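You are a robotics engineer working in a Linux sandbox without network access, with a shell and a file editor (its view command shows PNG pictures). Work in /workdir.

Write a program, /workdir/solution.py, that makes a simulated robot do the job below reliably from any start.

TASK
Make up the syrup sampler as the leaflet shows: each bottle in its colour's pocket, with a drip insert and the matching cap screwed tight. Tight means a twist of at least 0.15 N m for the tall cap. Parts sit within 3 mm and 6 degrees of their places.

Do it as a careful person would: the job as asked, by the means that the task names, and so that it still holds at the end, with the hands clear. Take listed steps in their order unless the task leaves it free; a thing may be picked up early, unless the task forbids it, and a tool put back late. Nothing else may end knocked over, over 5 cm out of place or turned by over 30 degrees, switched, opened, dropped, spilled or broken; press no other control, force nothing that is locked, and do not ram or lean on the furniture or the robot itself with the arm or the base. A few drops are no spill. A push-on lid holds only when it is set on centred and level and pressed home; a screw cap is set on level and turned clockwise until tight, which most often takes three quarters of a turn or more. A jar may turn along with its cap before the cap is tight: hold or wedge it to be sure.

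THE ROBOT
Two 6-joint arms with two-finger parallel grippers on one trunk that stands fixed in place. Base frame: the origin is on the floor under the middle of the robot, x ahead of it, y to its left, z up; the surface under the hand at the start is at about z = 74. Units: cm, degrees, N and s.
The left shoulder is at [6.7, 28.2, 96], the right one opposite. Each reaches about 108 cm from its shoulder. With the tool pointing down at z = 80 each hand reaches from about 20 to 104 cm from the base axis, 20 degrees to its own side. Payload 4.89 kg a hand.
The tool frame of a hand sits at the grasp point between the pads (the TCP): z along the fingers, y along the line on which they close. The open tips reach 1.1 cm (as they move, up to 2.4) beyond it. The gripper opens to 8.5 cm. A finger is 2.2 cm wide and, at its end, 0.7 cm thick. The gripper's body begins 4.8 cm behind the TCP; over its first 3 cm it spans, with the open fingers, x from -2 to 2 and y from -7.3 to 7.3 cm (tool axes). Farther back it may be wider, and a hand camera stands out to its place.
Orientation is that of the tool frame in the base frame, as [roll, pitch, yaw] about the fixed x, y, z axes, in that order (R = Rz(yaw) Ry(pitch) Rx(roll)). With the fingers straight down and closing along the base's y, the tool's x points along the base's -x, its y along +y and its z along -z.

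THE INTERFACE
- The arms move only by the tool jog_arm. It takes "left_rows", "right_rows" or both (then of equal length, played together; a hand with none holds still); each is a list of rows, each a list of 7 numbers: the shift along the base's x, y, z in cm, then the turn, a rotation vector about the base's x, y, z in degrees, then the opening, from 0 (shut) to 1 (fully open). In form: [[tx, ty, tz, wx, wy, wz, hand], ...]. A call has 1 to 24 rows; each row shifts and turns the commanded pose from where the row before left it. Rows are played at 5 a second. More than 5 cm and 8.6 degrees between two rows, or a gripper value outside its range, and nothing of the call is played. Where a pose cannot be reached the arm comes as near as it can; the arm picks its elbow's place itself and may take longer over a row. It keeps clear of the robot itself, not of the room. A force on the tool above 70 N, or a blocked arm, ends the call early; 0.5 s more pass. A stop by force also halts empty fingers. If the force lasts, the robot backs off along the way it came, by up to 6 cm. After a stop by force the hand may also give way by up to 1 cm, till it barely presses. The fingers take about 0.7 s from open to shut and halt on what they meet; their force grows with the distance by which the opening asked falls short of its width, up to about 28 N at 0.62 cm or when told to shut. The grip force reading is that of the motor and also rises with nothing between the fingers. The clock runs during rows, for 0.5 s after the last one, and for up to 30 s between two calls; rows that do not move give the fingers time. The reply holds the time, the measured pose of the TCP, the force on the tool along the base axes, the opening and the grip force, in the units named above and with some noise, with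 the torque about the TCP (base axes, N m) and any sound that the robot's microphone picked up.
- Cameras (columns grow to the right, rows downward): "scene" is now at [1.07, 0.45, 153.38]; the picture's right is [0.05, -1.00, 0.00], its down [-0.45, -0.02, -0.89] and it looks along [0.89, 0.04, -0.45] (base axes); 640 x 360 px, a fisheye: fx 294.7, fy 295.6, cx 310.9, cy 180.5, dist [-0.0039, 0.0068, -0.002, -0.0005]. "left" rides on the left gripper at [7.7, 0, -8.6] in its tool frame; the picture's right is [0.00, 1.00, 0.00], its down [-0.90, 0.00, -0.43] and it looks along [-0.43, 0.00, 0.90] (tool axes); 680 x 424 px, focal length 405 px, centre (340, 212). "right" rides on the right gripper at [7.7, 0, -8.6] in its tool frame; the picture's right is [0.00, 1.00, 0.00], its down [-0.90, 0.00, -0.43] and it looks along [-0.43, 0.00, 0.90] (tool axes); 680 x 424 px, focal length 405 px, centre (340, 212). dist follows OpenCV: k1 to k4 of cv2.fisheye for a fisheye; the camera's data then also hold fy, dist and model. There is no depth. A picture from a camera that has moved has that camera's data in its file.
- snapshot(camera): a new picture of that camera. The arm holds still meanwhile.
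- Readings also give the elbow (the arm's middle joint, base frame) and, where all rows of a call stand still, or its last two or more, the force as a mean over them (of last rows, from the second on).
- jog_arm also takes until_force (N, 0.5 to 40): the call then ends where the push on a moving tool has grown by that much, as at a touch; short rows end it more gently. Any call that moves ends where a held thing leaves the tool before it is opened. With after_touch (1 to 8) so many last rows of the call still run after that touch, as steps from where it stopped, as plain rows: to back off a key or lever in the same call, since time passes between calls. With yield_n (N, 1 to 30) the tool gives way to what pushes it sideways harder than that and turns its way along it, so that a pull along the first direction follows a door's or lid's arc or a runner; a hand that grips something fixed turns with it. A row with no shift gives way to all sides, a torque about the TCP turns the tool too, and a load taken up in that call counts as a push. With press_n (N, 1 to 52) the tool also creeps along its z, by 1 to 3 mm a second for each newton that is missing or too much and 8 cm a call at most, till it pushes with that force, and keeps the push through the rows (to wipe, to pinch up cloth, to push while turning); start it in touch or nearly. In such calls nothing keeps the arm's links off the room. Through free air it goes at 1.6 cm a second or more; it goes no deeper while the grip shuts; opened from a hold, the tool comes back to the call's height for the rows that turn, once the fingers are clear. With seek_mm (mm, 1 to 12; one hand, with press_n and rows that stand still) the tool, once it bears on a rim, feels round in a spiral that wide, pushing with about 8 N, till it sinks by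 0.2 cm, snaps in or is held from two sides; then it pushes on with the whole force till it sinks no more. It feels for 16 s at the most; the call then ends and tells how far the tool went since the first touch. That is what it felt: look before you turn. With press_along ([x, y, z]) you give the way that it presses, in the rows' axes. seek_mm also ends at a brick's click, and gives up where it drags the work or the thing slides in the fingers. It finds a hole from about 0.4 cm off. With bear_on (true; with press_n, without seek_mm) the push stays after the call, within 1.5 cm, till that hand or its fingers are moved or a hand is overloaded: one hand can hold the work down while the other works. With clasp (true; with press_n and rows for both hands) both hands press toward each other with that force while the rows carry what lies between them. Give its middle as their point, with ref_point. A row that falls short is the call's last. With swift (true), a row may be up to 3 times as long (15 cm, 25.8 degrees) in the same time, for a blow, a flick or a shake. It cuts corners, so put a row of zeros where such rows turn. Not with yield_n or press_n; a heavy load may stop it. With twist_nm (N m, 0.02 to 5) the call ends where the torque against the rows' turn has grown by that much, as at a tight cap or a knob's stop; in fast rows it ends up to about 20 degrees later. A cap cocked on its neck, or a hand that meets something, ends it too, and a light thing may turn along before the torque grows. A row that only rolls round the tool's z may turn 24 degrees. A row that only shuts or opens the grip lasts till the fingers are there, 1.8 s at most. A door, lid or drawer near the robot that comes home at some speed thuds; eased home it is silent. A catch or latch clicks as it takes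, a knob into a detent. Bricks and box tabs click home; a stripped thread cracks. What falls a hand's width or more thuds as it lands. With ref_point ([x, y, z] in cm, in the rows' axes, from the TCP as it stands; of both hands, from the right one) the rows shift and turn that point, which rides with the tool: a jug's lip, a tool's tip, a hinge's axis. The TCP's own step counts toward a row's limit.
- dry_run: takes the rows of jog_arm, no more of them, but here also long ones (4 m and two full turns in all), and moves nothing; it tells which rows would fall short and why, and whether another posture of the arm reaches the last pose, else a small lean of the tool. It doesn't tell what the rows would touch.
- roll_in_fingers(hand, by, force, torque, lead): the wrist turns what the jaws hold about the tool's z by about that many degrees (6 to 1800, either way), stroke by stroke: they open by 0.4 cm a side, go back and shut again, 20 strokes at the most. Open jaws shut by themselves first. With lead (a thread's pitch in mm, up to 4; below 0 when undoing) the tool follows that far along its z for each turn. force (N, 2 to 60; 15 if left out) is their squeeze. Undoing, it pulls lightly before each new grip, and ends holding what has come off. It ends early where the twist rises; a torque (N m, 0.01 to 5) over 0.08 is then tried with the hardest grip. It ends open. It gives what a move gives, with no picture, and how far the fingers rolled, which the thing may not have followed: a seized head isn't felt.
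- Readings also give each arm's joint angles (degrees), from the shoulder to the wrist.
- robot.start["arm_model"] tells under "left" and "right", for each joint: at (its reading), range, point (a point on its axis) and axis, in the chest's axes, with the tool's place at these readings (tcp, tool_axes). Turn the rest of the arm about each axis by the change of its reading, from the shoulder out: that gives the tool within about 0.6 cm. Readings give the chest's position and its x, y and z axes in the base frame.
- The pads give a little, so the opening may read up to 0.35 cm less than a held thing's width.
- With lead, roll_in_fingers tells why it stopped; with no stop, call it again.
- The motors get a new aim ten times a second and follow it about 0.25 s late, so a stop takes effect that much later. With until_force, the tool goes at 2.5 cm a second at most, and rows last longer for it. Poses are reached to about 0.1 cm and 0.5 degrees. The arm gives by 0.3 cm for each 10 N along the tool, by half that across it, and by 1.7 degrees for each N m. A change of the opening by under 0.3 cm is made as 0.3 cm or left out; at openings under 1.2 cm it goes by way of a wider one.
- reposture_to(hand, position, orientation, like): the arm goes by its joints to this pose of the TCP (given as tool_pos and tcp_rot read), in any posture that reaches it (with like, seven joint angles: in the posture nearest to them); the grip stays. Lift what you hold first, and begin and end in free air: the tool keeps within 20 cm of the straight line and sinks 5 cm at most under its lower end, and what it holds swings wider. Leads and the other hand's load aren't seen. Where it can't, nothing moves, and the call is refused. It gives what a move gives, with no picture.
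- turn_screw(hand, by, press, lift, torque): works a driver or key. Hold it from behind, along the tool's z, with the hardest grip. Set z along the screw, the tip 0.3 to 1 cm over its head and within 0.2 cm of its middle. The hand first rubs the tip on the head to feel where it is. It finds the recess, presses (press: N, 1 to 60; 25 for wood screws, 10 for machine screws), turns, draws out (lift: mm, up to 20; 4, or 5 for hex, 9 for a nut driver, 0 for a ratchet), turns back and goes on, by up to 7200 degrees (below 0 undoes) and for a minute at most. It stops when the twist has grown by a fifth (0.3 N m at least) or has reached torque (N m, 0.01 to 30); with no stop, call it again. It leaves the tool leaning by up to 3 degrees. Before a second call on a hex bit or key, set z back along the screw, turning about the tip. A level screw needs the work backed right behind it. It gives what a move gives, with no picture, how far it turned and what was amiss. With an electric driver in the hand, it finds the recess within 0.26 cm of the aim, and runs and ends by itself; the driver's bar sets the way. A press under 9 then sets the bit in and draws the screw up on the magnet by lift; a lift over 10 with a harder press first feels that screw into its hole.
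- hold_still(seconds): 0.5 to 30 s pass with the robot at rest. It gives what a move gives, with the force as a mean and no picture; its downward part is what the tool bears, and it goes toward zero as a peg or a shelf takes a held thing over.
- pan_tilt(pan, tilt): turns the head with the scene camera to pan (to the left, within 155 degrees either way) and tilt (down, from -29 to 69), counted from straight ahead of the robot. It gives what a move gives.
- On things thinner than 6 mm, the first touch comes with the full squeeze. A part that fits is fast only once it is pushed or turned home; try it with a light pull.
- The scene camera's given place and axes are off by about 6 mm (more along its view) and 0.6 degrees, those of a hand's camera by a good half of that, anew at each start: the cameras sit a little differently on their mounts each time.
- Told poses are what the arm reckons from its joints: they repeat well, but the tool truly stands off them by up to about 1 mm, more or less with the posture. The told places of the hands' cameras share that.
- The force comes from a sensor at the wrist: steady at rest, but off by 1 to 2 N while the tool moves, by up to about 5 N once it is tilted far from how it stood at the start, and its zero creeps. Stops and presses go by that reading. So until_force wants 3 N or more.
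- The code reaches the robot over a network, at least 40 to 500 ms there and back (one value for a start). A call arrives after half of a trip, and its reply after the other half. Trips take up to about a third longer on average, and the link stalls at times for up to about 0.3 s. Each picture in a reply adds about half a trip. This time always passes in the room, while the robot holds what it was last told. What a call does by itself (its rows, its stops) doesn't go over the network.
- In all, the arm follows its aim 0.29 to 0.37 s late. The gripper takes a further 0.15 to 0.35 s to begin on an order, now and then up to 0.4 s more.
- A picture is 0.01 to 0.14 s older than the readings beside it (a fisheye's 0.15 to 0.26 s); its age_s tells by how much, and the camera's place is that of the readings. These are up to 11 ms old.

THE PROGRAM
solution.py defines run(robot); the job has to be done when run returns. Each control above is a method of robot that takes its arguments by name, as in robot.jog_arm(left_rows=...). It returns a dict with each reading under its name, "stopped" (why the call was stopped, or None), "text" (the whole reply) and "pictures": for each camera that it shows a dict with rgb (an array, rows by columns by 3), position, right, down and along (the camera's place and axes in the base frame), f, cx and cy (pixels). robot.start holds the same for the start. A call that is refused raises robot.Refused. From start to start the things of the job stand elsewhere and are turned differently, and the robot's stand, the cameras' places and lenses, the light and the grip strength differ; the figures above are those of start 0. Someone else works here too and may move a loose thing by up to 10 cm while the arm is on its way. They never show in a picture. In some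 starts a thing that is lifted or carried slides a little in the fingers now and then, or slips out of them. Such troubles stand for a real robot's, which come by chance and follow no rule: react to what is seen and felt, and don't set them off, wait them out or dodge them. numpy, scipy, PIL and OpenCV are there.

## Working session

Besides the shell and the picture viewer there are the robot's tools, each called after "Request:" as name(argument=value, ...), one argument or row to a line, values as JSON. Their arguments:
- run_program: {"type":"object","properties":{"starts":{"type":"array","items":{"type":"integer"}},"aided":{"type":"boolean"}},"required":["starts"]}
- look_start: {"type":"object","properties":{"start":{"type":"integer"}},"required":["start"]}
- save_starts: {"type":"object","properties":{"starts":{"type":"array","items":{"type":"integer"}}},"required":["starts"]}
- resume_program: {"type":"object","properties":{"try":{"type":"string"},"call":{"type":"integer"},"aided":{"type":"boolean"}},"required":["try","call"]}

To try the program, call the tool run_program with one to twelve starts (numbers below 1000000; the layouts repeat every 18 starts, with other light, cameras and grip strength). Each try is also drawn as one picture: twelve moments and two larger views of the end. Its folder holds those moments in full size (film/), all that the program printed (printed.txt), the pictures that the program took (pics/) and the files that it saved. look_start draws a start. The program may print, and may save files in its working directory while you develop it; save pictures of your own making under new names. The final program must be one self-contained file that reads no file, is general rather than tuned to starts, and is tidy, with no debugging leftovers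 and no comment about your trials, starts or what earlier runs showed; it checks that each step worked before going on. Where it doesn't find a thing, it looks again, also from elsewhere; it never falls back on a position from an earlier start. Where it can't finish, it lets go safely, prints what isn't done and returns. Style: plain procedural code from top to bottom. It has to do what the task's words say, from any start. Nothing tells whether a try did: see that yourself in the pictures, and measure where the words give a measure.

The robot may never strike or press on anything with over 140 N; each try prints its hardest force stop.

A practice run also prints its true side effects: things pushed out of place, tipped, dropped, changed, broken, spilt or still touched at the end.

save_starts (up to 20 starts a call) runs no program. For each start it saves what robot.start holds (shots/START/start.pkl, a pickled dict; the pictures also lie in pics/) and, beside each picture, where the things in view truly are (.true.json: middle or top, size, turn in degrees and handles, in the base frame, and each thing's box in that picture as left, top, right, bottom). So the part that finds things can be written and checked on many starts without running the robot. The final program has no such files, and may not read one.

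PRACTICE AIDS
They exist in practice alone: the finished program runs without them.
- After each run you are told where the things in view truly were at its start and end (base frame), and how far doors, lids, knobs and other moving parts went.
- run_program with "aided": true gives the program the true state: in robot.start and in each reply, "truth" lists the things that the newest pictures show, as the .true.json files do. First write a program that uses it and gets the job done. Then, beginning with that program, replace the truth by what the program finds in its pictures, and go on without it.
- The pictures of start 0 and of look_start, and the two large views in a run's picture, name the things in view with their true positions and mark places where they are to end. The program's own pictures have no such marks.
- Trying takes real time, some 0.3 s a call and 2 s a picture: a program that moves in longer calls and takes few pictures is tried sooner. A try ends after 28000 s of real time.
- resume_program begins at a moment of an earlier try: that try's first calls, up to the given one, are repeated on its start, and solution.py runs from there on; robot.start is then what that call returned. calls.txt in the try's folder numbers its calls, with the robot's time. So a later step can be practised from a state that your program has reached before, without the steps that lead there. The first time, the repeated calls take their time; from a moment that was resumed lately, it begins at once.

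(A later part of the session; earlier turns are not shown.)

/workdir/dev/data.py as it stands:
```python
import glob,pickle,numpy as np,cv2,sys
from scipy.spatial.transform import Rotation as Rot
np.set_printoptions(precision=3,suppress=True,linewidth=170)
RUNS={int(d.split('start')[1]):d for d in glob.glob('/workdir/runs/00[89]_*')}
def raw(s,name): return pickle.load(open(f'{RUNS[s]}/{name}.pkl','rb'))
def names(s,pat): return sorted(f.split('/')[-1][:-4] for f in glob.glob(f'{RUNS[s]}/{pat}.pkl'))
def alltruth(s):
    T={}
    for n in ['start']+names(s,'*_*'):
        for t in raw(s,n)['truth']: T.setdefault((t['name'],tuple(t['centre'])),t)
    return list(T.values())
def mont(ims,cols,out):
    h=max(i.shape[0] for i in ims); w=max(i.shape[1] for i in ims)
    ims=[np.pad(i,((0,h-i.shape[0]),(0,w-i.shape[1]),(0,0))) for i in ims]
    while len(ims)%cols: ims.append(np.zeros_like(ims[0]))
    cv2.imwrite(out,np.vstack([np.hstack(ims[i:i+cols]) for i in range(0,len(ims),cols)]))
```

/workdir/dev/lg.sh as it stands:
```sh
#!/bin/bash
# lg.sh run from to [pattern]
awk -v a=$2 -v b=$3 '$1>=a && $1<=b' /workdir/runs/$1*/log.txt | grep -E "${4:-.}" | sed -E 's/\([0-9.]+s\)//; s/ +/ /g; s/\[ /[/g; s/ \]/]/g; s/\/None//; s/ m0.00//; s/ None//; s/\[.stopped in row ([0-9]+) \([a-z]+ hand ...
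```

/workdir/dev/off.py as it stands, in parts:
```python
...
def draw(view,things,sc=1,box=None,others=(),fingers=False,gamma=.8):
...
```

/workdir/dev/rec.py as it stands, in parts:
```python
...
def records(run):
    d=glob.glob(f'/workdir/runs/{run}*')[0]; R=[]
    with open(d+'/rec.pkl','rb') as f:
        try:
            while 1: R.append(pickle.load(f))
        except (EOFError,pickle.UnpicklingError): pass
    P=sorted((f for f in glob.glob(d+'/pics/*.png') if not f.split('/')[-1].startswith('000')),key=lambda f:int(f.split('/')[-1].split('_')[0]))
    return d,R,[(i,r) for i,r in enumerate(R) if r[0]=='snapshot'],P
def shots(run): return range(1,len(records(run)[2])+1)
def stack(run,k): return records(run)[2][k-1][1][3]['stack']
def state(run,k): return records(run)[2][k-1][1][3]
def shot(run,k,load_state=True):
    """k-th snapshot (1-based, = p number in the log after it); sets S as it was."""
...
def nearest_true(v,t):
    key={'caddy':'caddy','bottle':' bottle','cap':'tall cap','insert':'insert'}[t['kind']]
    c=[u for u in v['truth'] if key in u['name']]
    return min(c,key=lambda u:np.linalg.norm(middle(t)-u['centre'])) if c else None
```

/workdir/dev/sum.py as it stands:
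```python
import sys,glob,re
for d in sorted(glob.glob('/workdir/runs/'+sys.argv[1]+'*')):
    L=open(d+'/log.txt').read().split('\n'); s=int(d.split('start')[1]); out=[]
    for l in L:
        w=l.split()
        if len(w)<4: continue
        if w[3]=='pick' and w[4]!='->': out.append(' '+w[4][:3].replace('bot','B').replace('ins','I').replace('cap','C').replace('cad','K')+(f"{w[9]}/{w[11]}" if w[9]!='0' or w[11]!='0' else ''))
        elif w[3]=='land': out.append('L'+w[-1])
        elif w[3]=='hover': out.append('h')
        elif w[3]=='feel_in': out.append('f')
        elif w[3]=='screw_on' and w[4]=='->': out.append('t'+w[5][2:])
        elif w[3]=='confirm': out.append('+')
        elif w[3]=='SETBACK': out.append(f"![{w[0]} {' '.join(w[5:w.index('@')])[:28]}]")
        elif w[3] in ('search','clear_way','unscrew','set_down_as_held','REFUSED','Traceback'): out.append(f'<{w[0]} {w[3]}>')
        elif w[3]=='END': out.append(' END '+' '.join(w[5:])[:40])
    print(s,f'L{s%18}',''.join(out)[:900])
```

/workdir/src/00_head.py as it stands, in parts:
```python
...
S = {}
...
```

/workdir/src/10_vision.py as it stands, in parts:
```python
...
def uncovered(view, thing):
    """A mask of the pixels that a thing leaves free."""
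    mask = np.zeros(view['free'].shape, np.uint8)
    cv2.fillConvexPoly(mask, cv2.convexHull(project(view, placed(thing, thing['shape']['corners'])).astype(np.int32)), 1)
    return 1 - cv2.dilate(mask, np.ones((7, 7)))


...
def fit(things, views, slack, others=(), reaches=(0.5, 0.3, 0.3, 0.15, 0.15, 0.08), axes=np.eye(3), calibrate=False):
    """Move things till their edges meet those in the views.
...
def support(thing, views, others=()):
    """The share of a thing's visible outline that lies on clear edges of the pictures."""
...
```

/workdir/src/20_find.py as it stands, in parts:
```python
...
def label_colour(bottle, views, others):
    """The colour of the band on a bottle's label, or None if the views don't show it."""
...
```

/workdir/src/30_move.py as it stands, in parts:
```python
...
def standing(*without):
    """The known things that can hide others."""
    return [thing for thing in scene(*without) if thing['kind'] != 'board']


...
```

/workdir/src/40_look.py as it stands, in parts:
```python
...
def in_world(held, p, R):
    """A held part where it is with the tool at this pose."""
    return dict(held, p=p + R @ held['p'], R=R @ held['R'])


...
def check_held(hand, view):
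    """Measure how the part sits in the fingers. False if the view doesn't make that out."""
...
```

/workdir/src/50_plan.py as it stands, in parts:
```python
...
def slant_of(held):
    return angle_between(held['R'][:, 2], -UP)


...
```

```bash
cd /workdir; cat dev/off.py | head -40; cat > dev/c1.py <<'EOF'
exec(open('/workdir/dev/rec.py').read())
for d in sorted(glob.glob('/workdir/runs/'+sys.argv[1]+'*')):
    run=d.split('/')[-1]; line=run[4:]+' '
    for k in shots(run):
        st=state(run,k); h=records(run)[2][k-1][1][1]['camera']; H=st['held'][h]
        if not H or H['kind']!='bottle': continue
        v=shot(run,k); S['held'][h]['colour']=None; ok=check_held(h,v); w=in_world(S['held'][h],v['p'],v['R']); u=nearest_true(v,w)
        c=S['held'][h]['colour']
        line+=('.' if u and c and c in u['name'] else f"[{k} {c} {u and u['name']} sl{slant_of(S['held'][h]):.0f}]")
    ks=[k for k in shots(run) if 'survey_board' in stack(run,k) and records(run)[2][k-1][1][1]['camera']=='left'][-4:]
    V=[shot(run,k) for k in ks]; shot(run,ks[-1]+1); line+=' | '
    for t in S['loose']:
        if t['kind']=='bottle':
            c=label_colour(t,V,standing(t)); u=nearest_true(dict(truth=[u for v in V for u in v['truth']]),t)
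            line+=('.' if c and c in u['name'] else f"[{c} {u['name']} was {t['colour']}]")
    print(line,flush=True)
EOF
python3 dev/c1.py 015
```

```text
import sys,glob,time; sys.path.insert(0,'/workdir/dev')
from data import *
for f in sorted(glob.glob('/workdir/src/*.py')): exec(compile(open(f).read(),f,'exec'),globals())
def reset():
    S.clear(); S.update(white={},blur={h:12 for h in SIDE},mount={h:(CAMERA_AT.copy(),CAMERA_AXES.copy()) for h in SIDE})
def toview(r,mode='tool'):
    h=list(r['pictures'])[0]; q=r['pictures'][h]
    p=np.array(r[h+'_tool_pos'],float); R=Rot.from_euler('xyz',r[h+'_tcp_rot'],degrees=True).as_matrix()
    if mode=='cam':
        M=Rot.from_matrix(np.array([q['right'],q['down'],q['along']]).T).as_matrix(); R=M@CAMERA_AXES.T; p=q['position']-R@CAMERA_AT
    v=make_view(h,q,p,R,r[h+'_opening']); v['truth']=r.get('truth'); v['opening']=r[h+'_opening']; return v
def load(s,n,mode='tool'): return toview(raw(s,n),mode)
def kind_of(t):
    return next((w for w in ('spares','board','bottle','cap','insert','caddy','leaflet') if w in t['name']),None)
def true_thing(t):
    k=kind_of(t); R=turn(UP,t['yaw']+(90 if k=='board' else 0))
    return make_thing(k,[*t['centre'][:2],t['foot_top_z'][0]],R)
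def draw(view,things,sc=1,box=None,others=(),fingers=False,gamma=.8):
    im=(255*np.clip(view['rgb'][...,::-1]/255,0,1)**gamma).astype(np.uint8); o=np.zeros(2)
    if box is not None:
        c,hw=box; o=np.round(np.array(c)-hw).astype(int); im=cv2.warpAffine(im,np.array([[1,0,-o[0]],[0,1,-o[1]]],float),(2*hw[0],2*hw[1]))
    im=cv2.resize(im,None,fx=sc,fy=sc,interpolation=cv2.INTER_CUBIC)
    P=lambda u:tuple((((u-o+.5)*sc-.5)*16).astype(int).tolist())
    for t in things:
        at,px,n,sg,ln=outline(t,view,others)
        for u,m,g,l in zip(px,n,sg,ln):
            d=m[::-1]*[1,-1]*l*.3
            cv2.line(im,P(u-d),P(u+d),{1:(0,255,0),0:(0,255,255),-1:(255,0,255)}[int(g)],1,cv2.LINE_AA,4)
    if fingers:
        for so in finger_solids(view['opening']):
            so[:,2]=np.maximum(so[:,2],-7)
            hl=cv2.convexHull(project(view,view['p']+so@view['R'].T).astype(np.float32))[:,0]
            cv2.polylines(im,[np.array([P(u) for u in hl])],True,(0,0,255),1,cv2.LINE_AA,4)
    return im
def tl(t): return angle_between(t['R'][:,2],UP)
def backdrop(s):
    T={t['name']:t for t in alltruth(s)}; t=T['sampler leaflet']
    return [true_thing(T[k]) for k in ('bottle board','cap board','sampler caddy')]+[make_thing('leaflet',[*t['centre'][:2],74],turn(UP,t['yaw']+90))]
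def compare(f,truth):
    c=[t for t in truth if kind_of(t)==f['kind']]
start108 ............... | .....
start109 ................. | .....
start110 ............... | .....
start111 ......... | ....
start112 ............... | .....
start113 ................. | ....
start114 ............... | .....
start115 ...............[82 None square ginger bottle sl49][83 None square ginger bottle sl48]... | .....
start116 ............... | .....
start117 ..... | .....
start118 ................. | .....
start119 ............... | .....
```

Request:
run_program(
  starts=[120,121,122,123,124,125,127,129,135],
  aided=true,
)

```text
start 120: the program ran to its end; ended at 1163 s after 546 calls; force stops 0; side effects: none; picture: runs/016_start120/film.png
truly, at the start (base frame, cm): sampler caddy middle [73.7, 11.2, 75.7], turned 139.0 degrees; square vanilla bottle middle [78.0, 42.0, 79.1], turned -174.0 degrees; drip insert middle [67.7, -35.2, 76.0], turned -103.0 degrees; square cherry bottle middle [68.8, 47.6, 79.1], turned -159.0 degrees; drip insert middle [62.2, -26.4, 76.0], turned -86.0 degrees; square mint bottle middle [79.3, 33.5, 79.1], turned -19.0 degrees; drip insert middle [55.4, -27.4, 76.0], turned -43.0 degrees; square lavender bottle middle [61.4, 49.3, 79.1], turned -30.0 degrees; drip insert middle [60.4, -34.8, 76.0], turned 157.0 degrees; square ginger bottle middle [71.8, 36.5, 79.1], turned -91.0 degrees; drip insert middle [74.4, -28.6, 76.0], turned -95.0 degrees; tall cap middle [73.7, -15.5, 76.3], turned -86.0 degrees; tall cap middle [64.7, -13.5, 76.3], turned -73.0 degrees; tall cap middle [70.3, -28.9, 76.3], turned -92.0 degrees; tall cap middle [85.7, -31.5, 76.3], turned 96.0 degrees; tall cap middle [85.3, -19.7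, 76.3], turned 178.0 degrees
truly, at the end (base frame, cm): sampler caddy middle [71.6, 10.1, 75.7], turned 128.0 degrees; square vanilla bottle middle [64.7, 18.9, 79.1], turned 125.0 degrees; square cherry bottle middle [68.1, 14.5, 79.1], turned -55.0 degrees; square mint bottle middle [71.6, 10.1, 79.1], turned -55.0 degrees; square lavender bottle middle [75.0, 5.7, 79.1], turned 35.0 degrees; square ginger bottle middle [78.5, 1.2, 79.1], turned -145.0 degrees; tall cap middle [64.7, 18.9, 83.7], turned 113.0 degrees; tall cap middle [68.1, 14.5, 83.7], turned 78.0 degrees; tall cap middle [71.6, 10.1, 83.7], turned 77.0 degrees; tall cap middle [75.0, 5.7, 83.7], turned -95.0 degrees; tall cap middle [78.5, 1.2, 83.7], turned -12.0 degrees

start 121: the program ran to its end; ended at 1197 s after 563 calls; force stops 0; side effects: none; picture: runs/016_start121/film.png
truly, at the start (base frame, cm): sampler caddy middle [61.4, 13.3, 75.7], turned 27.0 degrees; square vanilla bottle middle [71.3, 43.1, 79.1], turned -87.0 degrees; drip insert middle [51.1, -31.4, 76.0], turned 169.0 degrees; square cherry bottle middle [69.9, 29.3, 79.1], turned -7.0 degrees; drip insert middle [72.4, -13.0, 76.0], turned 79.0 degrees; square mint bottle middle [79.7, 40.7, 79.1], turned 121.0 degrees; drip insert middle [60.2, -24.8, 76.0], turned 173.0 degrees; square lavender bottle middle [54.4, 40.3, 79.1], turned 73.0 degrees; drip insert middle [75.5, -27.9, 76.0], turned -151.0 degrees; square ginger bottle middle [66.6, 37.1, 79.1], turned 34.0 degrees; drip insert middle [50.5, -12.8, 76.0], turned -46.0 degrees; tall cap middle [68.4, -34.1, 76.3], turned -157.0 degrees; tall cap middle [57.8, -37.2, 75.4], turned -6.0 degrees; tall cap middle [49.0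, -19.4, 76.3], turned -124.0 degrees; tall cap middle [58.9, -29.5, 76.3], turned -66.0 degrees; tall cap middle [79.3, -13.5, 76.3], turned -154.0 degrees
truly, at the end (base frame, cm): sampler caddy middle [59.5, 8.7, 75.7], turned 27.0 degrees; square vanilla bottle middle [49.5, 3.5, 79.1], turned 114.0 degrees; square cherry bottle middle [54.5, 6.1, 79.1], turned -156.0 degrees; square mint bottle middle [59.5, 8.7, 79.1], turned 114.0 degrees; square lavender bottle middle [64.5, 11.2, 79.1], turned -66.0 degrees; square ginger bottle middle [69.5, 13.8, 79.1], turned 24.0 degrees; drip insert middle [54.6, 6.1, 83.7], turned 47.0 degrees; tall cap middle [49.5, 3.5, 83.7], turned 15.0 degrees; tall cap middle [54.5, 6.1, 83.7], turned -133.0 degrees; tall cap middle [59.5, 8.7, 83.7], turned 35.0 degrees; tall cap middle [64.5, 11.2, 83.7], turned 106.0 degrees; tall cap middle [69.5, 13.8, 83.7], turned 4.0 degrees

start 122: the program ran to its end; ended at 1286 s after 585 calls; force stops 0; side effects: none; picture: runs/016_start122/film.png
truly, at the start (base frame, cm): sampler caddy middle [75.0, 1.7, 75.7], turned 64.0 degrees; square vanilla bottle middle [83.7, 38.3, 79.1], turned 98.0 degrees; drip insert middle [64.4, -27.5, 76.0], turned -102.0 degrees; square cherry bottle middle [59.9, 32.4, 79.1], turned -64.0 degrees; drip insert middle [55.2, -16.2, 75.2], turned -4.0 degrees; square mint bottle middle [83.6, 30.5, 79.1], turned -162.0 degrees; drip insert middle [86.8, -22.4, 75.2], turned -52.0 degrees; square lavender bottle middle [64.4, 23.4, 79.1], turned 30.0 degrees; drip insert middle [84.8, -30.0, 76.0], turned -96.0 degrees; square ginger bottle middle [71.9, 32.4, 79.1], turned 82.0 degrees; drip insert middle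 [76.9, -28.1, 76.0], turned -149.0 degrees; tall cap middle [84.4, -37.4, 76.3], turned 4.0 degrees; tall cap middle [55.0, -36.2, 76.3], turned 23.0 degrees; tall cap middle [86.5, -14.7, 75.4], turned 156.0 degrees; tall cap middle [55.0, -22.6, 76.3], turned 59.0 degrees; tall cap middle [79.8, -35.6, 76.3], turned -87.0 degrees
truly, at the end (base frame, cm): sampler caddy middle [67.1, -0.5, 75.7], turned 63.0 degrees; square vanilla bottle middle [62.1, -10.5, 79.1], turned 150.0 degrees; drip insert middle [67.1, -0.5, 83.7], turned -177.0 degrees; square cherry bottle middle [64.6, -5.5, 79.1], turned -30.0 degrees; drip insert middle [62.1, -10.5, 83.7], turned 59.0 degrees; square mint bottle middle [67.1, -0.5, 79.1], turned 150.0 degrees; drip insert middle [64.6, -5.5, 83.7], turned -117.0 degrees; square lavender bottle middle [69.6, 4.6, 79.1], turned -30.0 degrees; square ginger bottle middle [72.1, 9.6, 79.1], turned -30.0 degrees; drip insert middle [72.1, 9.5, 83.7], turned 145.0 degrees; tall cap middle [62.1, -10.5, 83.7], turned -177.0 degrees; tall cap middle [64.6, -5.5, 83.7], turned -159.0 degrees; tall cap middle [67.1, -0.5, 83.7], turned 7.0 degrees; tall cap middle [69.6, 4.6, 83.7], turned -139.0 degrees; tall cap middle [72.1, 9.6, 83.7], turned 77.0 degrees

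start 123: the program ran to its end; ended at 1457 s after 682 calls; force stops 0; side effects: none; picture: runs/016_start123/film.png
truly, at the start (base frame, cm): sampler caddy middle [76.6, 17.4, 75.7], turned 42.0 degrees; square vanilla bottle middle [71.9, 45.9, 79.1], turned -75.0 degrees; drip insert middle [56.1, -12.9, 76.0], turned 91.0 degrees; square cherry bottle middle [70.8, 51.8, 79.1], turned -89.0 degrees; drip insert middle [63.2, -19.1, 76.0], turned 41.0 degrees; square mint bottle middle [83.8, 45.4, 79.1], turned 144.0 degrees; drip insert middle [75.6, -27.6, 76.0], turned 17.0 degrees; square lavender bottle middle [93.0, 39.8, 75.8], turned -41.0 degrees; drip insert middle [85.0, -19.6, 76.0], turned 180.0 degrees; square ginger bottle middle [70.8, 38.6, 79.1], turned -90.0 degrees; drip insert middle [81.1, -8.8, 76.0], turned 37.0 degrees; tall cap middle [77.0, -20.4, 76.3], turned -5.0 degrees; tall cap middle [88.7, -7.6, 75.4], turned 85.0 degrees; tall cap middle [69.5, -28.4, 76.3], turned 110.0 degrees; tall cap middle [88.6, -14.8, 75.4], turned 98.0 degrees; tall cap middle [56.3, -22.1, 76.3], turned -63.0 degrees
truly, at the end (base frame, cm): sampler caddy middle [62.6, 4.0, 75.7], turned 32.0 degrees; square vanilla bottle middle [53.0, -1.9, 79.1], turned -62.0 degrees; drip insert middle [62.5, 4.0, 83.7], turned 38.0 degrees; square cherry bottle middle [57.8, 1.0, 79.1], turned -152.0 degrees; drip insert middle [67.3, 6.9, 83.7], turned 147.0 degrees; square mint bottle middle [62.6, 4.0, 79.1], turned 118.0 degrees; square lavender bottle middle [67.3, 6.9, 79.1], turned -62.0 degrees; square ginger bottle middle [72.1, 9.8, 79.1], turned -152.0 degrees; tall cap middle [53.0, -1.9, 83.7], turned 173.0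 degrees; tall cap middle [57.8, 1.0, 83.7], turned 102.0 degrees; tall cap middle [62.6, 4.0, 83.7], turned -72.0 degrees; tall cap middle [67.3, 6.9, 83.7], turned 28.0 degrees; tall cap middle [72.1, 9.8, 83.7], turned 112.0 degrees
Setback: the part slipped out of the fingers
Setback: the insert is not to be seen in its place

start 124: the program ran to its end; ended at 1409 s after 631 calls; force stops 0; side effects: none; picture: runs/016_start124/film.png
truly, at the start (base frame, cm): sampler caddy middle [68.4, 9.3, 75.7], turned -130.0 degrees; square vanilla bottle middle [79.8, 42.4, 79.1], turned 177.0 degrees; drip insert middle [80.2, -19.6, 76.0], turned -5.0 degrees; square cherry bottle middle [53.2, 40.5, 79.1], turned -103.0 degrees; drip insert middle [47.1, -29.4, 74.9], turned 126.0 degrees; square mint bottle middle [73.5, 30.7, 79.1], turned -148.0 degrees; drip insert middle [58.9, -29.4, 76.0], turned -34.0 degrees; square lavender bottle middle [76.1, 55.3, 75.8], turned 171.0 degrees; drip insert middle [47.9, -20.2, 75.0], turned 111.0 degrees; square ginger bottle middle [69.8, 43.6, 79.1], turned 123.0 degrees; drip insert middle [74.4, -31.4, 76.0], turned 70.0 degrees; tall cap middle [58.3, -21.5, 76.3], turned 53.0 degrees; tall cap middle [66.6, -26.4, 76.3], turned -164.0 degrees; tall cap middle [80.5, -13.0, 76.3], turned 4.0 degrees; tall cap middle [73.8, -20.7, 76.3], turned -130.0 degrees; tall cap middle [50.2, -12.8, 76.3], turned -173.0 degrees
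truly, at the end (base frame, cm): sampler caddy middle [62.5, 4.1, 75.7], turned -130.0 degrees; square vanilla bottle middle [55.4, -4.6, 79.1], turned 47.0 degrees; square cherry bottle middle [58.9, -0.3, 79.1], turned 137.0 degrees; square mint bottle middle [62.5, 4.1, 79.1], turned -133.0 degrees; square lavender bottle middle [66.1, 8.4, 79.1], turned -43.0 degrees; square ginger bottle middle [69.7, 12.7, 79.1], turned 137.0 degrees; tall cap middle [55.4, -4.6, 83.7], turned -157.0 degrees; tall cap middle [58.9, -0.3, 83.7], turned 3.0 degrees; tall cap middle [62.5, 4.1, 83.7], turned 154.0 degrees; tall cap middle [66.1, 8.4, 83.7], turned 36.0 degrees; tall cap middle [69.7, 12.7, 83.7], turned -36.0 degrees
Setback: the part has turned in the fingers

start 125: the program ran to its end; ended at 1358 s after 663 calls; force stops 0; side effects: none; picture: runs/016_start125/film.png
truly, at the start (base frame, cm): sampler caddy middle [77.4, 11.5, 75.7], turned -5.0 degrees; square vanilla bottle middle [89.3, 26.6, 79.1], turned 92.0 degrees; drip insert middle [61.1, -28.4, 76.0], turned -31.0 degrees; square cherry bottle middle [62.5, 36.5, 79.1], turned -75.0 degrees; drip insert middle [59.3, -33.7, 76.0], turned -51.0 degrees; square mint bottle middle [82.2, 32.6, 79.1], turned -79.0 degrees; drip insert middle [91.5, -34.2, 75.2], turned 0.0 degrees; square lavender bottle middle [83.5, 43.9, 79.1], turned -120.0 degrees; drip insert middle [75.7, -36.6, 76.0], turned -9.0 degrees; square ginger bottle middle [75.7, 25.7, 79.1], turned 149.0 degrees; drip insert middle [88.4, -26.1, 76.0], turned -179.0 degrees; tall cap middle [75.8, -19.3, 76.3], turned -134.0 degrees; tall cap middle [55.4, -23.2, 75.4], turned 89.0 degrees; tall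 cap middle [80.8, -30.7, 76.3], turned 90.0 degrees; tall cap middle [61.3, -17.7, 76.3], turned -13.0 degrees; tall cap middle [57.7, -40.7, 75.4], turned -39.0 degrees
truly, at the end (base frame, cm): sampler caddy middle [70.1, 7.1, 75.7], turned -36.0 degrees; square vanilla bottle middle [61.0, 13.6, 79.1], turned -129.0 degrees; square cherry bottle middle [65.5, 10.3, 79.1], turned 51.0 degrees; square mint bottle middle [70.1, 7.1, 79.1], turned 51.0 degrees; square lavender bottle middle [74.6, 3.8, 79.1], turned -129.0 degrees; square ginger bottle middle [79.2, 0.5, 79.1], turned 51.0 degrees; tall cap middle [61.0, 13.6, 83.7], turned 65.0 degrees; tall cap middle [65.5, 10.3, 83.7], turned -166.0 degrees; tall cap middle [70.1, 7.1, 83.7], turned -99.0 degrees; tall cap middle [74.6, 3.8, 83.7], turned 134.0 degrees; tall cap middle [79.2, 0.5, 83.7], turned 33.0 degrees
Setback: something is in the way where the part was to go
Setback: the cap does not sit right in the fingers
Setback: the cap is not where it was

start 127: the program ran to its end; ended at 1132 s after 564 calls; force stops 0; side effects: none; picture: runs/016_start127/film.png
truly, at the start (base frame, cm): sampler caddy middle [72.9, 12.3, 75.7], turned -59.0 degrees; square vanilla bottle middle [77.7, 47.5, 79.1], turned 49.0 degrees; drip insert middle [85.1, -28.4, 76.0], turned -33.0 degrees; square cherry bottle middle [85.8, 35.2, 79.1], turned 148.0 degrees; drip insert middle [83.1, -7.5, 76.0], turned 66.0 degrees; square mint bottle middle [86.7, 45.8, 79.1], turned -116.0 degrees; drip insert middle [89.7, -27.1, 76.0], turned -126.0 degrees; square lavender bottle middle [65.8, 48.3, 79.1], turned 135.0 degrees; drip insert middle [76.9, -9.6, 76.0], turned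 -1.0 degrees; square ginger bottle middle [78.3, 36.8, 79.1], turned -140.0 degrees; drip insert middle [62.2, -20.5, 76.0], turned 9.0 degrees; tall cap middle [61.5, -25.9, 76.3], turned 95.0 degrees; tall cap middle [74.7, -32.9, 75.4], turned 13.0 degrees; tall cap middle [73.5, -25.5, 76.3], turned 6.0 degrees; tall cap middle [67.0, -17.3, 76.3], turned 163.0 degrees; tall cap middle [61.0, -12.0, 76.3], turned 73.0 degrees
truly, at the end (base frame, cm): sampler caddy middle [69.9, 11.4, 75.7], turned -49.0 degrees; square vanilla bottle middle [62.6, 19.9, 79.1], turned 128.0 degrees; drip insert middle [66.3, 15.7, 83.7], turned -113.0 degrees; square cherry bottle middle [66.3, 15.7, 79.1], turned 127.0 degrees; drip insert middle [77.2, 2.9, 83.7], turned 163.0 degrees; square mint bottle middle [69.9, 11.4, 79.1], turned -143.0 degrees; drip insert middle [73.6, 7.1, 83.7], turned -8.0 degrees; square lavender bottle middle [73.6, 7.2, 79.1], turned -143.0 degrees; drip insert middle [62.6, 20.0, 83.7], turned 111.0 degrees; square ginger bottle middle [77.2, 2.9, 79.1], turned -53.0 degrees; tall cap middle [62.6, 19.9, 83.7], turned -81.0 degrees; tall cap middle [66.3, 15.7, 83.7], turned -26.0 degrees; tall cap middle [69.9, 11.4, 83.7], turned 176.0 degrees; tall cap middle [73.6, 7.2, 83.7], turned -40.0 degrees; tall cap middle [77.2, 2.9, 83.7], turned -118.0 degrees

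start 129: the program ran to its end; ended at 1764 s after 837 calls; force stops 0; side effects: none; picture: runs/016_start129/film.png
truly, at the start (base frame, cm): sampler caddy middle [71.7, 21.3, 75.7], turned -165.0 degrees; square vanilla bottle middle [81.3, 45.9, 79.1], turned -27.0 degrees; drip insert middle [50.9, -25.3, 74.9], turned 57.0 degrees; square cherry bottle middle [92.9, 46.3, 75.8], turned 114.0 degrees; drip insert middle [70.0, -7.4, 76.0], turned -107.0 degrees; square mint bottle middle [80.2, 38.0, 79.1], turned -46.0 degrees; drip insert middle [86.9, -8.6, 75.2], turned -89.0 degrees; square lavender bottle middle [64.7, 61.6, 76.3], turned 177.0 degrees; drip insert middle [74.2, -22.7, 76.0], turned 96.0 degrees; square ginger bottle middle [71.0, 45.5, 79.1], turned -56.0 degrees; drip insert middle [81.0, -21.1, 76.0], turned 123.0 degrees; tall cap middle [64.4, -20.9, 76.3], turned -173.0 degrees; tall cap middle [78.7, -26.6, 76.3], turned 79.0 degrees; tall cap middle [88.9, -16.0, 75.4], turned -83.0 degrees; tall cap middle [51.0, -22.9, 75.4], turned -85.0 degrees; tall cap middle [72.7, -28.2, 76.3], turned 5.0 degrees
truly, at the end (base frame, cm): sampler caddy middle [65.5, 16.0, 75.7], turned 135.0 degrees; square vanilla bottle middle [57.6, 24.0, 79.1], turned 45.0 degrees; drip insert middle [50.9, -25.3, 74.9], turned 57.0 degrees; square cherry bottle middle [61.6, 19.9, 79.1], turned -135.0 degrees; square mint bottle middle [65.5, 16.0, 79.1], turned 45.0 degrees; square lavender bottle middle [69.5, 12.0, 79.1], turned 44.0 degrees; square ginger bottle middle [73.3, 8.0, 79.1], turned 45.0 degrees; tall cap middle [64.4, -20.9, 76.3], turned -173.0 degrees; tall cap middle [78.7, -26.6, 76.3], turned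 79.0 degrees; tall cap middle [88.9, -16.0, 75.4], turned -83.0 degrees; tall cap middle [51.0, -22.9, 75.4], turned -85.0 degrees; tall cap middle [72.7, -28.2, 76.3], turned 5.0 degrees
Setback: the caddy is not where it was
Setback: the caddy is not where it was
Setback: the caddy is not where it was
Setback: the caddy is not where it was
Setback: the caddy is not where it was
Setback: the caddy is not where it was
Setback: the caddy is not where it was
Setback: the caddy is not where it was
Setback: the insert can not be grasped where it is
Setback: the insert can not be grasped where it is
Setback: the insert can not be grasped where it is
Setback: the insert can not be grasped where it is
Setback: the insert can not be grasped where it is
Setback: the insert can not be grasped where it is
Setback: the insert can not be grasped where it is
Setback: the arm fell short of its pose
Setback: the insert can not be grasped where it is
Setback: the insert can not be grasped where it is
Setback: the insert can not be grasped where it is
Setback: the insert can not be grasped where it is
Setback: the insert can not be grasped where it is
Setback: the insert can not be grasped where it is
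Setback: the insert can not be grasped where it is
Setback: the arm fell short of its pose
Setback: the insert can not be grasped where it is
Setback: the insert can not be grasped where it is
Setback: the insert can not be grasped where it is
Setback: the insert can not be grasped where it is
Setback: the insert can not be grasped where it is
Setback: the insert can not be grasped where it is
Setback: the arm fell short of its pose
Not done: the insert of pocket 3
Not done: the cap of pocket 1
Not done: the cap of pocket 2
Not done: the cap of pocket 3
Not done: the cap of pocket 4
Not done: the cap of pocket 5

start 135: the program ran to its end; ended at 1383 s after 692 calls; force stops 0; side effects: none; picture: runs/016_start135/film.png
truly, at the start (base frame, cm): sampler caddy middle [79.6, 2.6, 75.7], turned -22.0 degrees; square vanilla bottle middle [81.7, 39.1, 79.1], turned 61.0 degrees; drip insert middle [63.9, -37.5, 76.0], turned 136.0 degrees; square cherry bottle middle [66.8, 35.8, 79.1], turned 32.0 degrees; drip insert middle [92.0, -38.1, 76.0], turned 12.0 degrees; square mint bottle middle [91.9, 26.2, 79.1], turned 136.0 degrees; drip insert middle [74.5, -29.9, 76.0], turned 37.0 degrees; square lavender bottle middle [75.2, 35.5, 79.1], turned -95.0 degrees; drip insert middle [91.1, -25.9, 76.0], turned -169.0 degrees; square ginger bottle middle [81.5, 32.7, 79.1], turned 148.0 degrees; tall cap middle [77.6, -14.0, 75.4], turned -9.0 degrees; tall cap middle [89.3, -18.4, 76.3], turned 167.0 degrees; tall cap middle [63.3, -14.9, 75.4], turned 38.0 degrees; tall cap middle [73.2, -17.7, 76.3], turned -146.0 degrees; tall cap middle [81.3, -29.0, 76.3], turned 160.0 degrees; cap board middle [79.2, -28.5, 74.9], turned -94.0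 degrees
truly, at the end (base frame, cm): sampler caddy middle [71.7, 8.6, 75.7], turned -52.0 degrees; square vanilla bottle middle [64.8, 17.4, 79.1], turned 124.0 degrees; square cherry bottle middle [68.3, 13.0, 79.1], turned 125.0 degrees; square mint bottle middle [71.7, 8.5, 79.1], turned 125.0 degrees; square lavender bottle middle [75.1, 4.1, 79.1], turned -146.0 degrees; square ginger bottle middle [78.5, -0.3, 79.1], turned 125.0 degrees; tall cap middle [64.8, 17.4, 83.7], turned -170.0 degrees; tall cap middle [68.3, 13.0, 83.7], turned -23.0 degrees; tall cap middle [71.7, 8.5, 83.7], turned 155.0 degrees; tall cap middle [75.1, 4.1, 83.7], turned -23.0 degrees; tall cap middle [78.5, -0.3, 83.7], turned -31.0 degrees
Setback: the part slipped out of the fingers
Setback: the insert is not to be seen in its place
Setback: the insert is not where it was
```

```bash
cd /workdir; python3 dev/sum.py 016
```

```text
120 L12  KL0 Bh+ Bh+ Bh+ Bh+ Bh+ Ih+ Ih+ Ih+ Ih+ Ih+ Cht25+ Cht27+ Cht27+ Cht24+ Cht27+ END []
121 L13  KL0 Bh+ Bh+ Bh+ Bh+ Bh+ Ih+ Ih+ Ih+ Ih+ Ih+ Cht24+ Cht27+ Cht28+ Cht28+ C50/39L0 Chft26+ END []
122 L14  KL0 Bh+ Bh+ Bh+ Bh+ Bh+ Ih+ Ih+ Ih+ Ih+ Ih+ Cht28+ Cht29+ Cht25+ Chft27+ C90/1L90 C40/48L0 Cht26+ END []
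123 L15  KL0 Bh+ Bh+ Bh+ Bh+ B100/10L90 B50/41L0 Bh+ Ih+ I![280 part slipped out of the fing]![292 insert is not to be seen in ] Ih+ Ih+ Ih+ Ih+ Cht24+ Cht25+ Cht25+ C90/1L90 C50/39L0 Cht28+ C90/1L90 C50/40L0 Cht24+ END []
124 L16  KL0 Bh+ BL0![110 part has turned in the finge]L0 Bh+ Bh+ Bh+ B50/41L0 Bh+ Ih+ Ih+ Ih+ I60/3L62 I20/43h+ I110/2L62 I20/42h+ Cht24+ Cht24+ Cht25+ Cht28+ Cht27+ END []
125 L17  KL0 Bh+ Bh+ BL0![138 is in the way where the part]L0 Bh+ Bh+ Bh+ Ih+ Ih+ Ih+ Ih+ Ih+ Cht25+ C![420 cap does not sit right in th]L0 Cht25+![483 cap is not where it was] Cht26+ C60/28L0 Cht25+ C50/40L0 Cht27+ END []
127 L1  KL0 Bh+ Bh+ Bh+ Bh+ Bh+ Ih+ Ih+ Ih+ Ih+ Ih+ Cht28+ Cht25+ Cht29+ Cht28+ C50/41L0 Cht27+ END []
129 L3  KL0 Bh+ B![113 caddy is not where it was]L0 B![147 caddy is not where it was]L0 Bh+ Bh+ B40/51L0 B![251 caddy is not where it was]L0 B![285 caddy is not where it was]L0 Bh![328 caddy is not where it was]+ B120/29L90 B50/41L0 B![395 caddy is not where it was]L0 B![429 caddy is not where it was]L0 Bh![473 caddy is not where it was]+ Ih+ Ih+ Ih+ Ih+<587 clear_way>![591 insert can not be grasped wh]<599 clear_way>![603 insert can not be grasped wh]<611 clear_way>![615 insert can not be grasped wh]<623 clear_way>![627 insert can not be grasped wh]<635 clear_way>![639 insert can not be grasped wh]<647 clear_way>![651 insert can not be grasped wh]<659 clear_way>![663 insert can not be grasped wh]<671 clear_way>![672 arm fell short of its pose]<680 clear_way>![684 insert can not be grasped wh]<692 clear_way>![696 insert can not be grasped wh]<704 clear_way>![708 insert can not be grasped wh]<71
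135 L9  KL0 Bh+ Bh+ Bh+ Bh+ Bh+ I![223 part slipped out of the fing]![239 insert is not to be seen in ]![254 insert is not where it was] Ih+ Ih+ Ih+ I110/2L62 I20/43h+ I110/2L62 I20/42h+ Cht26+ Cht25+ Cht25+ C50/41L0 Cht26+ C90/1L90 C40/47L0 Chft28+ END []
```

```bash
cd /workdir; grep -n "SETBACK" runs/016_start129/log.txt | cut -c1-200 | head -20; W=200 dev/lg.sh 016_start129 0 75 | head -50
```

```text
54: 113 p41   253.3    SETBACK the caddy is not where it was @ hover
69: 147 p54   315.7    SETBACK the caddy is not where it was @ hover
116: 251 p88   507.1    SETBACK the caddy is not where it was @ hover
131: 285 p101  572.2    SETBACK the caddy is not where it was @ hover
148: 328 p116  660.0  SETBACK the caddy is not where it was @ examine
178: 395 p139  786.2    SETBACK the caddy is not where it was @ hover
193: 429 p152  853.2    SETBACK the caddy is not where it was @ hover
211: 473 p167  944.2  SETBACK the caddy is not where it was @ examine
262: 591 p208 1168.3    SETBACK the insert can not be grasped where it is @ clear_way
266: 603 p213 1197.1    SETBACK the insert can not be grasped where it is @ clear_way
270: 615 p218 1226.7    SETBACK the insert can not be grasped where it is @ clear_way
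274: 627 p223 1255.9    SETBACK the insert can not be grasped where it is @ clear_way
278: 639 p228 1285.3    SETBACK the insert can not be grasped where it is @ clear_way
282: 651 p233 1314.8    SETBACK the insert can not be grasped where it is @ clear_way
286: 663 p238 1344.3    SETBACK the insert can not be grasped where it is @ clear_way
289: 672 p241 1371.8    SETBACK the arm fell short of its pose @ inspect>look_around>travel>glide
293: 684 p246 1397.5    SETBACK the insert can not be grasped where it is @ clear_way
297: 696 p251 1425.9    SETBACK the insert can not be grasped where it is @ clear_way
301: 708 p256 1455.3    SETBACK the insert can not be grasped where it is @ clear_way
305: 720 p261 1483.4    SETBACK the insert can not be grasped where it is @ clear_way
 17 p7 27.1 calibrate -> left mount [0.47 -0.11 -0.69] caddy [71.75 21.27 75.7] tilt 0 [err [0.05 -0.03 -0.] tilt 0] leaflet (array([104.98, 10.66, 74.]), array([1. , 0.08, -0.])) 
 17 p7 27.1 read_pockets -> ['vanilla', 'cherry', 'mint', 'lavender', 'ginger'] 
 26 p11 47.7 survey_board -> [70.83 43.71 74.] rings 0
 39 p17 87.5 calibrate -> right mount [-0.1 0.06 0.56] caddy [71.7 21.23 75.7] tilt 0 [err [-0. -0.07 0.] tilt 0] leaflet (array([104.88, 10.64, 74.]), array([1. , 0.08, -0.])) 
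 48 p21 108.8 survey_board -> [69.74 -18.32 74.] rings 5
 53 p23 134.6 check_caddy -> caddy [71.74 21.26 75.7] tilt 0 [err [0.04 -0.04 -0.] tilt 0] 
 53 p23 134.6 pick caddy left cost 0.1 slant 0 lean 0 roll -21 open 7.7
 57 p24 145.0 creep -> -0.00 F [0.1 -0.1 1.3] 
 59 p24 149.2 pick -> p [-0. 0. 3.16] [0. 0. -1.] o 6.41 [err [0.01 -0.03 2.41] tilt 0] 
 59 p24 149.2 land [65.5 16. 74.] tilt 0
 61 p25 153.5 held True p [-0.04 -0. 3.16] [0. 0. -1.] o 6.41 [err [0. -0.02 -0.04] tilt 0] sup 0.71 
 62 p25 153.5 . {'uf': 3} [65.48, 15.98, 77.18] roll -33.7 F [0.4, -0.3, -1.0] T [-0.01, -0.01, 0.03] o 6.41  STOP11 the force on the tool changed 
 63 p25 158.1 creep -> 0.18 F [0.3 -0.2 -1.3] 
 70 p27 172.2 check_caddy -> caddy [65.53 15.98 75.7] tilt 0 [err [0.03 -0.02 0.] tilt 0] 
 74 p29 178.2 inspect -> bottle [71. 45.53 79.1] tilt 0 m0.75 [err [-0. 0.03 0.] tilt 0 gin] was [71.02 45.51 79.1]; loose 15 
 74 p29 178.2 pick bottle left cost 0.1 slant 0 lean 0 roll -19 open 4.9
```

```bash
cd /workdir; W=190 dev/lg.sh 016_start129 75 200
```

```text
 77 p30 187.3 creep -> -0.02 F [-0.4 0. 1.3] 
 79 p30 191.5 pick -> p [-0. 0. 6.07] [0. 0. -1.] o 3.6 [err [-0.01 -0.04 2.4] tilt 0 gin] 
 80 p31 191.5 held True p [-0.01 0. 6.06] [-0.02 -0. -1.] ginger o 3.6 [err [-0.04 0. -0.09] tilt 0 gin] sup 0.82 
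 80 p31 191.5 set_in 4 ginger
 86 p33 201.7 held True p [-0.01 0.01 6.07] [-0.02 -0. -1.] ginger o 3.6 [err [-0.05 -0. 0.] tilt 1 gin] sup 0.89 
 86 p33 201.7 hover -> roll -151 caddy [65.54 15.97 75.7] tilt 0 [err [0.04 -0.03 0.] tilt 0] 
 88 p33 207.6 . {'uf': 4} [73.45, 7.91, 80.87] roll 151.5 F [0.0, 0.1, 1.1] T [-0.02, 0.05, 0.01] o 3.6  STOP18 the force on the tool changed 
 89 p33 213.1 creep -> 0.12 F [0. 0. 0.9] 
 96 p35 222.8 examine -> bottle/ginger [73.33 8.03 79.14] tilt 0 m0.79 [err [0.03 0.03 0.04] tilt 0 gin] off [-0.02 0.04 0.04] 
 96 p35 222.8 confirm -> 
 101 p37 229.5 inspect -> bottle/vanilla [81.3 45.9 79.1] tilt 0 m0.84 [err [-0. -0. 0.] tilt 0 van] was [81.32 45.91 79.1]; loose 14 
 101 p37 229.5 pick bottle left cost 0.4 slant 0 lean 0 roll -50 open 4.9
 104 p38 239.7 creep -> 0.01 F [0.5 0. 1.2] 
 106 p38 243.0 pick -> p [-0. 0. 6.07] [0. 0. -1.] vanilla o 3.6 [err [0.05 -0.04 2.49] tilt 0 van] 
 107 p39 243.0 held True p [0.03 0.03 6.07] [-0. -0.01 -1.] vanilla o 3.6 [err [0.05 -0.04 -0.01] tilt 0 van] sup 0.85 
 107 p39 243.0 set_in 0 vanilla
 113 p41 253.3 held True p [0.03 0.04 6.06] [-0. -0.01 -1.] vanilla o 3.6 [err [-0.02 0.03 0.01] tilt 1 van] sup 0.89 
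 113 p41 253.3 SETBACK the caddy is not where it was @ hover
 113 p41 253.3 recover 
 114 p42 253.3 held True p [0.03 0.04 6.06] [-0. -0.01 -1.] vanilla o 3.6 [err [-0.03 0.03 0.01] tilt 1 van] sup 0.90 
 114 p42 253.3 land [60. 46. 74.8] tilt 0
 116 p43 258.8 held True p [0.03 0.03 6.07] [-0.01 -0.01 -1.] vanilla o 3.6 [err [0.03 0.04 0.04] tilt 0 van] sup 0.84 
 117 p43 258.8 . {'uf': 3} [59.95, 45.98, 80.89] roll 11.1 F [-0.2, 0.1, 1.6] T [-0.02, -0.03, 0.03] o 3.6  STOP11 the force on the tool changed 
 118 p43 263.2 creep -> 0.17 F [-0.4 0. 1.6] 
 125 p45 277.4 check_caddy -> caddy [65.5 15.97 75.7] tilt 0 [err [0. -0.03 -0.] tilt 0] 
 135 p50 294.6 inspect -> bottle [60.02 45.98 79.1] tilt 0 m0.74 [err [0.02 -0.02 0.] tilt 0 van] was [60.05 45.98 79.1]; loose 14 
 135 p50 294.6 pick bottle left cost 0.0 slant 0 lean 0 roll -11 open 4.9
 138 p51 302.9 creep -> 0.06 F [-0.5 -0.1 0.9] 
 140 p51 306.2 pick -> p [-0. 0. 6.07] [0. 0. -1.] o 3.6 [err [0.02 -0.03 2.5] tilt 0 van] 
 141 p52 306.2 held True p [0.1 -0.01 6.13] [-0.01 0. -1.] vanilla o 3.6 [err [-0.02 -0.06 0.04] tilt 0 van] sup 0.83 
 141 p52 306.2 set_in 0 vanilla
 147 p54 315.7 held True p [0.1 -0.01 6.14] [-0.01 0. -1.] vanilla o 3.6 [err [-0.01 -0.04 0.04] tilt 1 van] sup 0.88 
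 147 p54 315.7 SETBACK the caddy is not where it was @ hover
 147 p54 315.7 recover 
 148 p55 315.7 held True p [0.1 -0.01 6.14] [-0.01 0. -1.] vanilla o 3.6 [err [-0.01 -0.04 0.04] tilt 1 van] sup 0.88 
 148 p55 315.7 land [60. 46. 74.8] tilt 0
 150 p56 321.2 held True p [0.1 -0.01 6.45] [-0.01 0. -1.] vanilla o 3.6 [err [-0.03 -0.01 -0.03] tilt 1 van] sup 0.84 
 151 p56 321.2 . {'uf': 3} [59.97, 46.02, 81.25] roll 11.4 F [-0.3, -0.1, 0.5] T [-0.01, -0.02, 0.03] o 3.6  STOP10 the force on the tool changed 
 152 p56 325.4 creep -> 0.15 F [-0.4 0.3 0.7] 
 159 p58 339.7 check_caddy -> caddy [65.5 15.96 75.7] tilt 0 [err [0. -0.04 -0.] tilt 0] 
 169 p63 356.9 inspect -> bottle [59.95 46.04 79.1] tilt 0 m0.74 [err [-0.05 0.04 0.] tilt 0 van] was [59.98 46.01 79.1]; loose 14 
 169 p63 356.9 pick bottle left cost 0.0 slant 0 lean 0 roll -11 open 4.9
 172 p64 365.6 creep -> 0.05 F [-0.1 -0.2 0.9] 
 174 p64 368.9 pick -> p [-0. 0. 6.07] [0. 0. -1.] o 3.6 [err [-0.06 0.01 2.49] tilt 0 van] 
 175 p65 368.9 held True p [0.04 -0.01 6.14] [-0.01 0. -1.] vanilla o 3.6 [err [-0.04 0.02 0.02] tilt 0 van] sup 0.85 
 175 p65 368.9 set_in 0 vanilla
 181 p67 378.5 held True p [0.05 0. 6.1] [-0.01 -0. -1.] vanilla o 3.6 [err [0.06 0.01 -0.01] tilt 1 van] sup 0.87 
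 181 p67 378.5 hover -> roll -140 caddy [65.5 15.95 75.7] tilt 0 [err [-0. -0.05 -0.] tilt 0] 
 183 p67 388.7 creep -> 0.15 F [-0.5 0. 0.7] 
 190 p69 398.2 examine -> bottle/vanilla [57.59 24. 79.11] tilt 0 m0.81 [err [-0.01 -0. 0.01] tilt 0 van] off [-0.05 0.06 0.01] 
 190 p69 398.2 confirm -> 
 195 p71 404.1 inspect -> bottle/mint [80.21 37.99 79.1] tilt 0 m0.83 [err [0.01 -0.01 0.] tilt 0 min] was [80.24 37.96 79.1]; loose 13 
 195 p71 404.1 pick bottle left cost 0.1 slant 0 lean 0 roll -36 open 4.9
 198 p72 411.2 creep -> 0.08 F [0. -0.5 0.6] 
 200 p72 414.8 pick -> p [-0. 0. 6.07] [0. 0. -1.] mint o 3.6 [err [-0.03 0.04 2.59] tilt 0 min] 
```

```bash
cd /workdir; cat > /tmp/t1.py <<'EOF'
exec(open('/workdir/dev/rec.py').read())
run='016_start129'; T=[]
for ks in ((40,41),(115,116)):
    V=[shot(run,k) for k in ks]; h=V[0]['hand']
    if S['held'][h]:
        check_held(h,V[-1])
        for view in V: view['free'] = view['free'] * uncovered(view, in_world(S['held'][h], view['p'], view['R']))
    c=dict(S['caddy']); hid=standing(S['caddy'])
    print('before',[support(c,[v],hid) for v in V]); fit([c], V, [0.5, 0.5, 1e-3, 1e-3, 1e-3, 2], hid)
    print(ks,[support(c,[v],hid) for v in V],support(c,V,hid),c['p']-S['caddy']['p'])
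    T+=[draw(v,[c],1,None,hid) for v in V]
mont(T,2,'/workdir/tmp/a.png')
EOF
python3 /tmp/t1.py
```

```text
before [0.5867802201297736, 0.5692797727396026]
(40, 41) [0.6302338820305534, 0.5750050678322478] 0.5996192653009185 [ 0.02 -0.03 -0.  ]
before [0.540758297644582, 0.5947425762905536]
(115, 116) [0.5146188314531165, 0.6011709793684857] 0.5523182869121394 [ 0.01 -0.   -0.  ]
```

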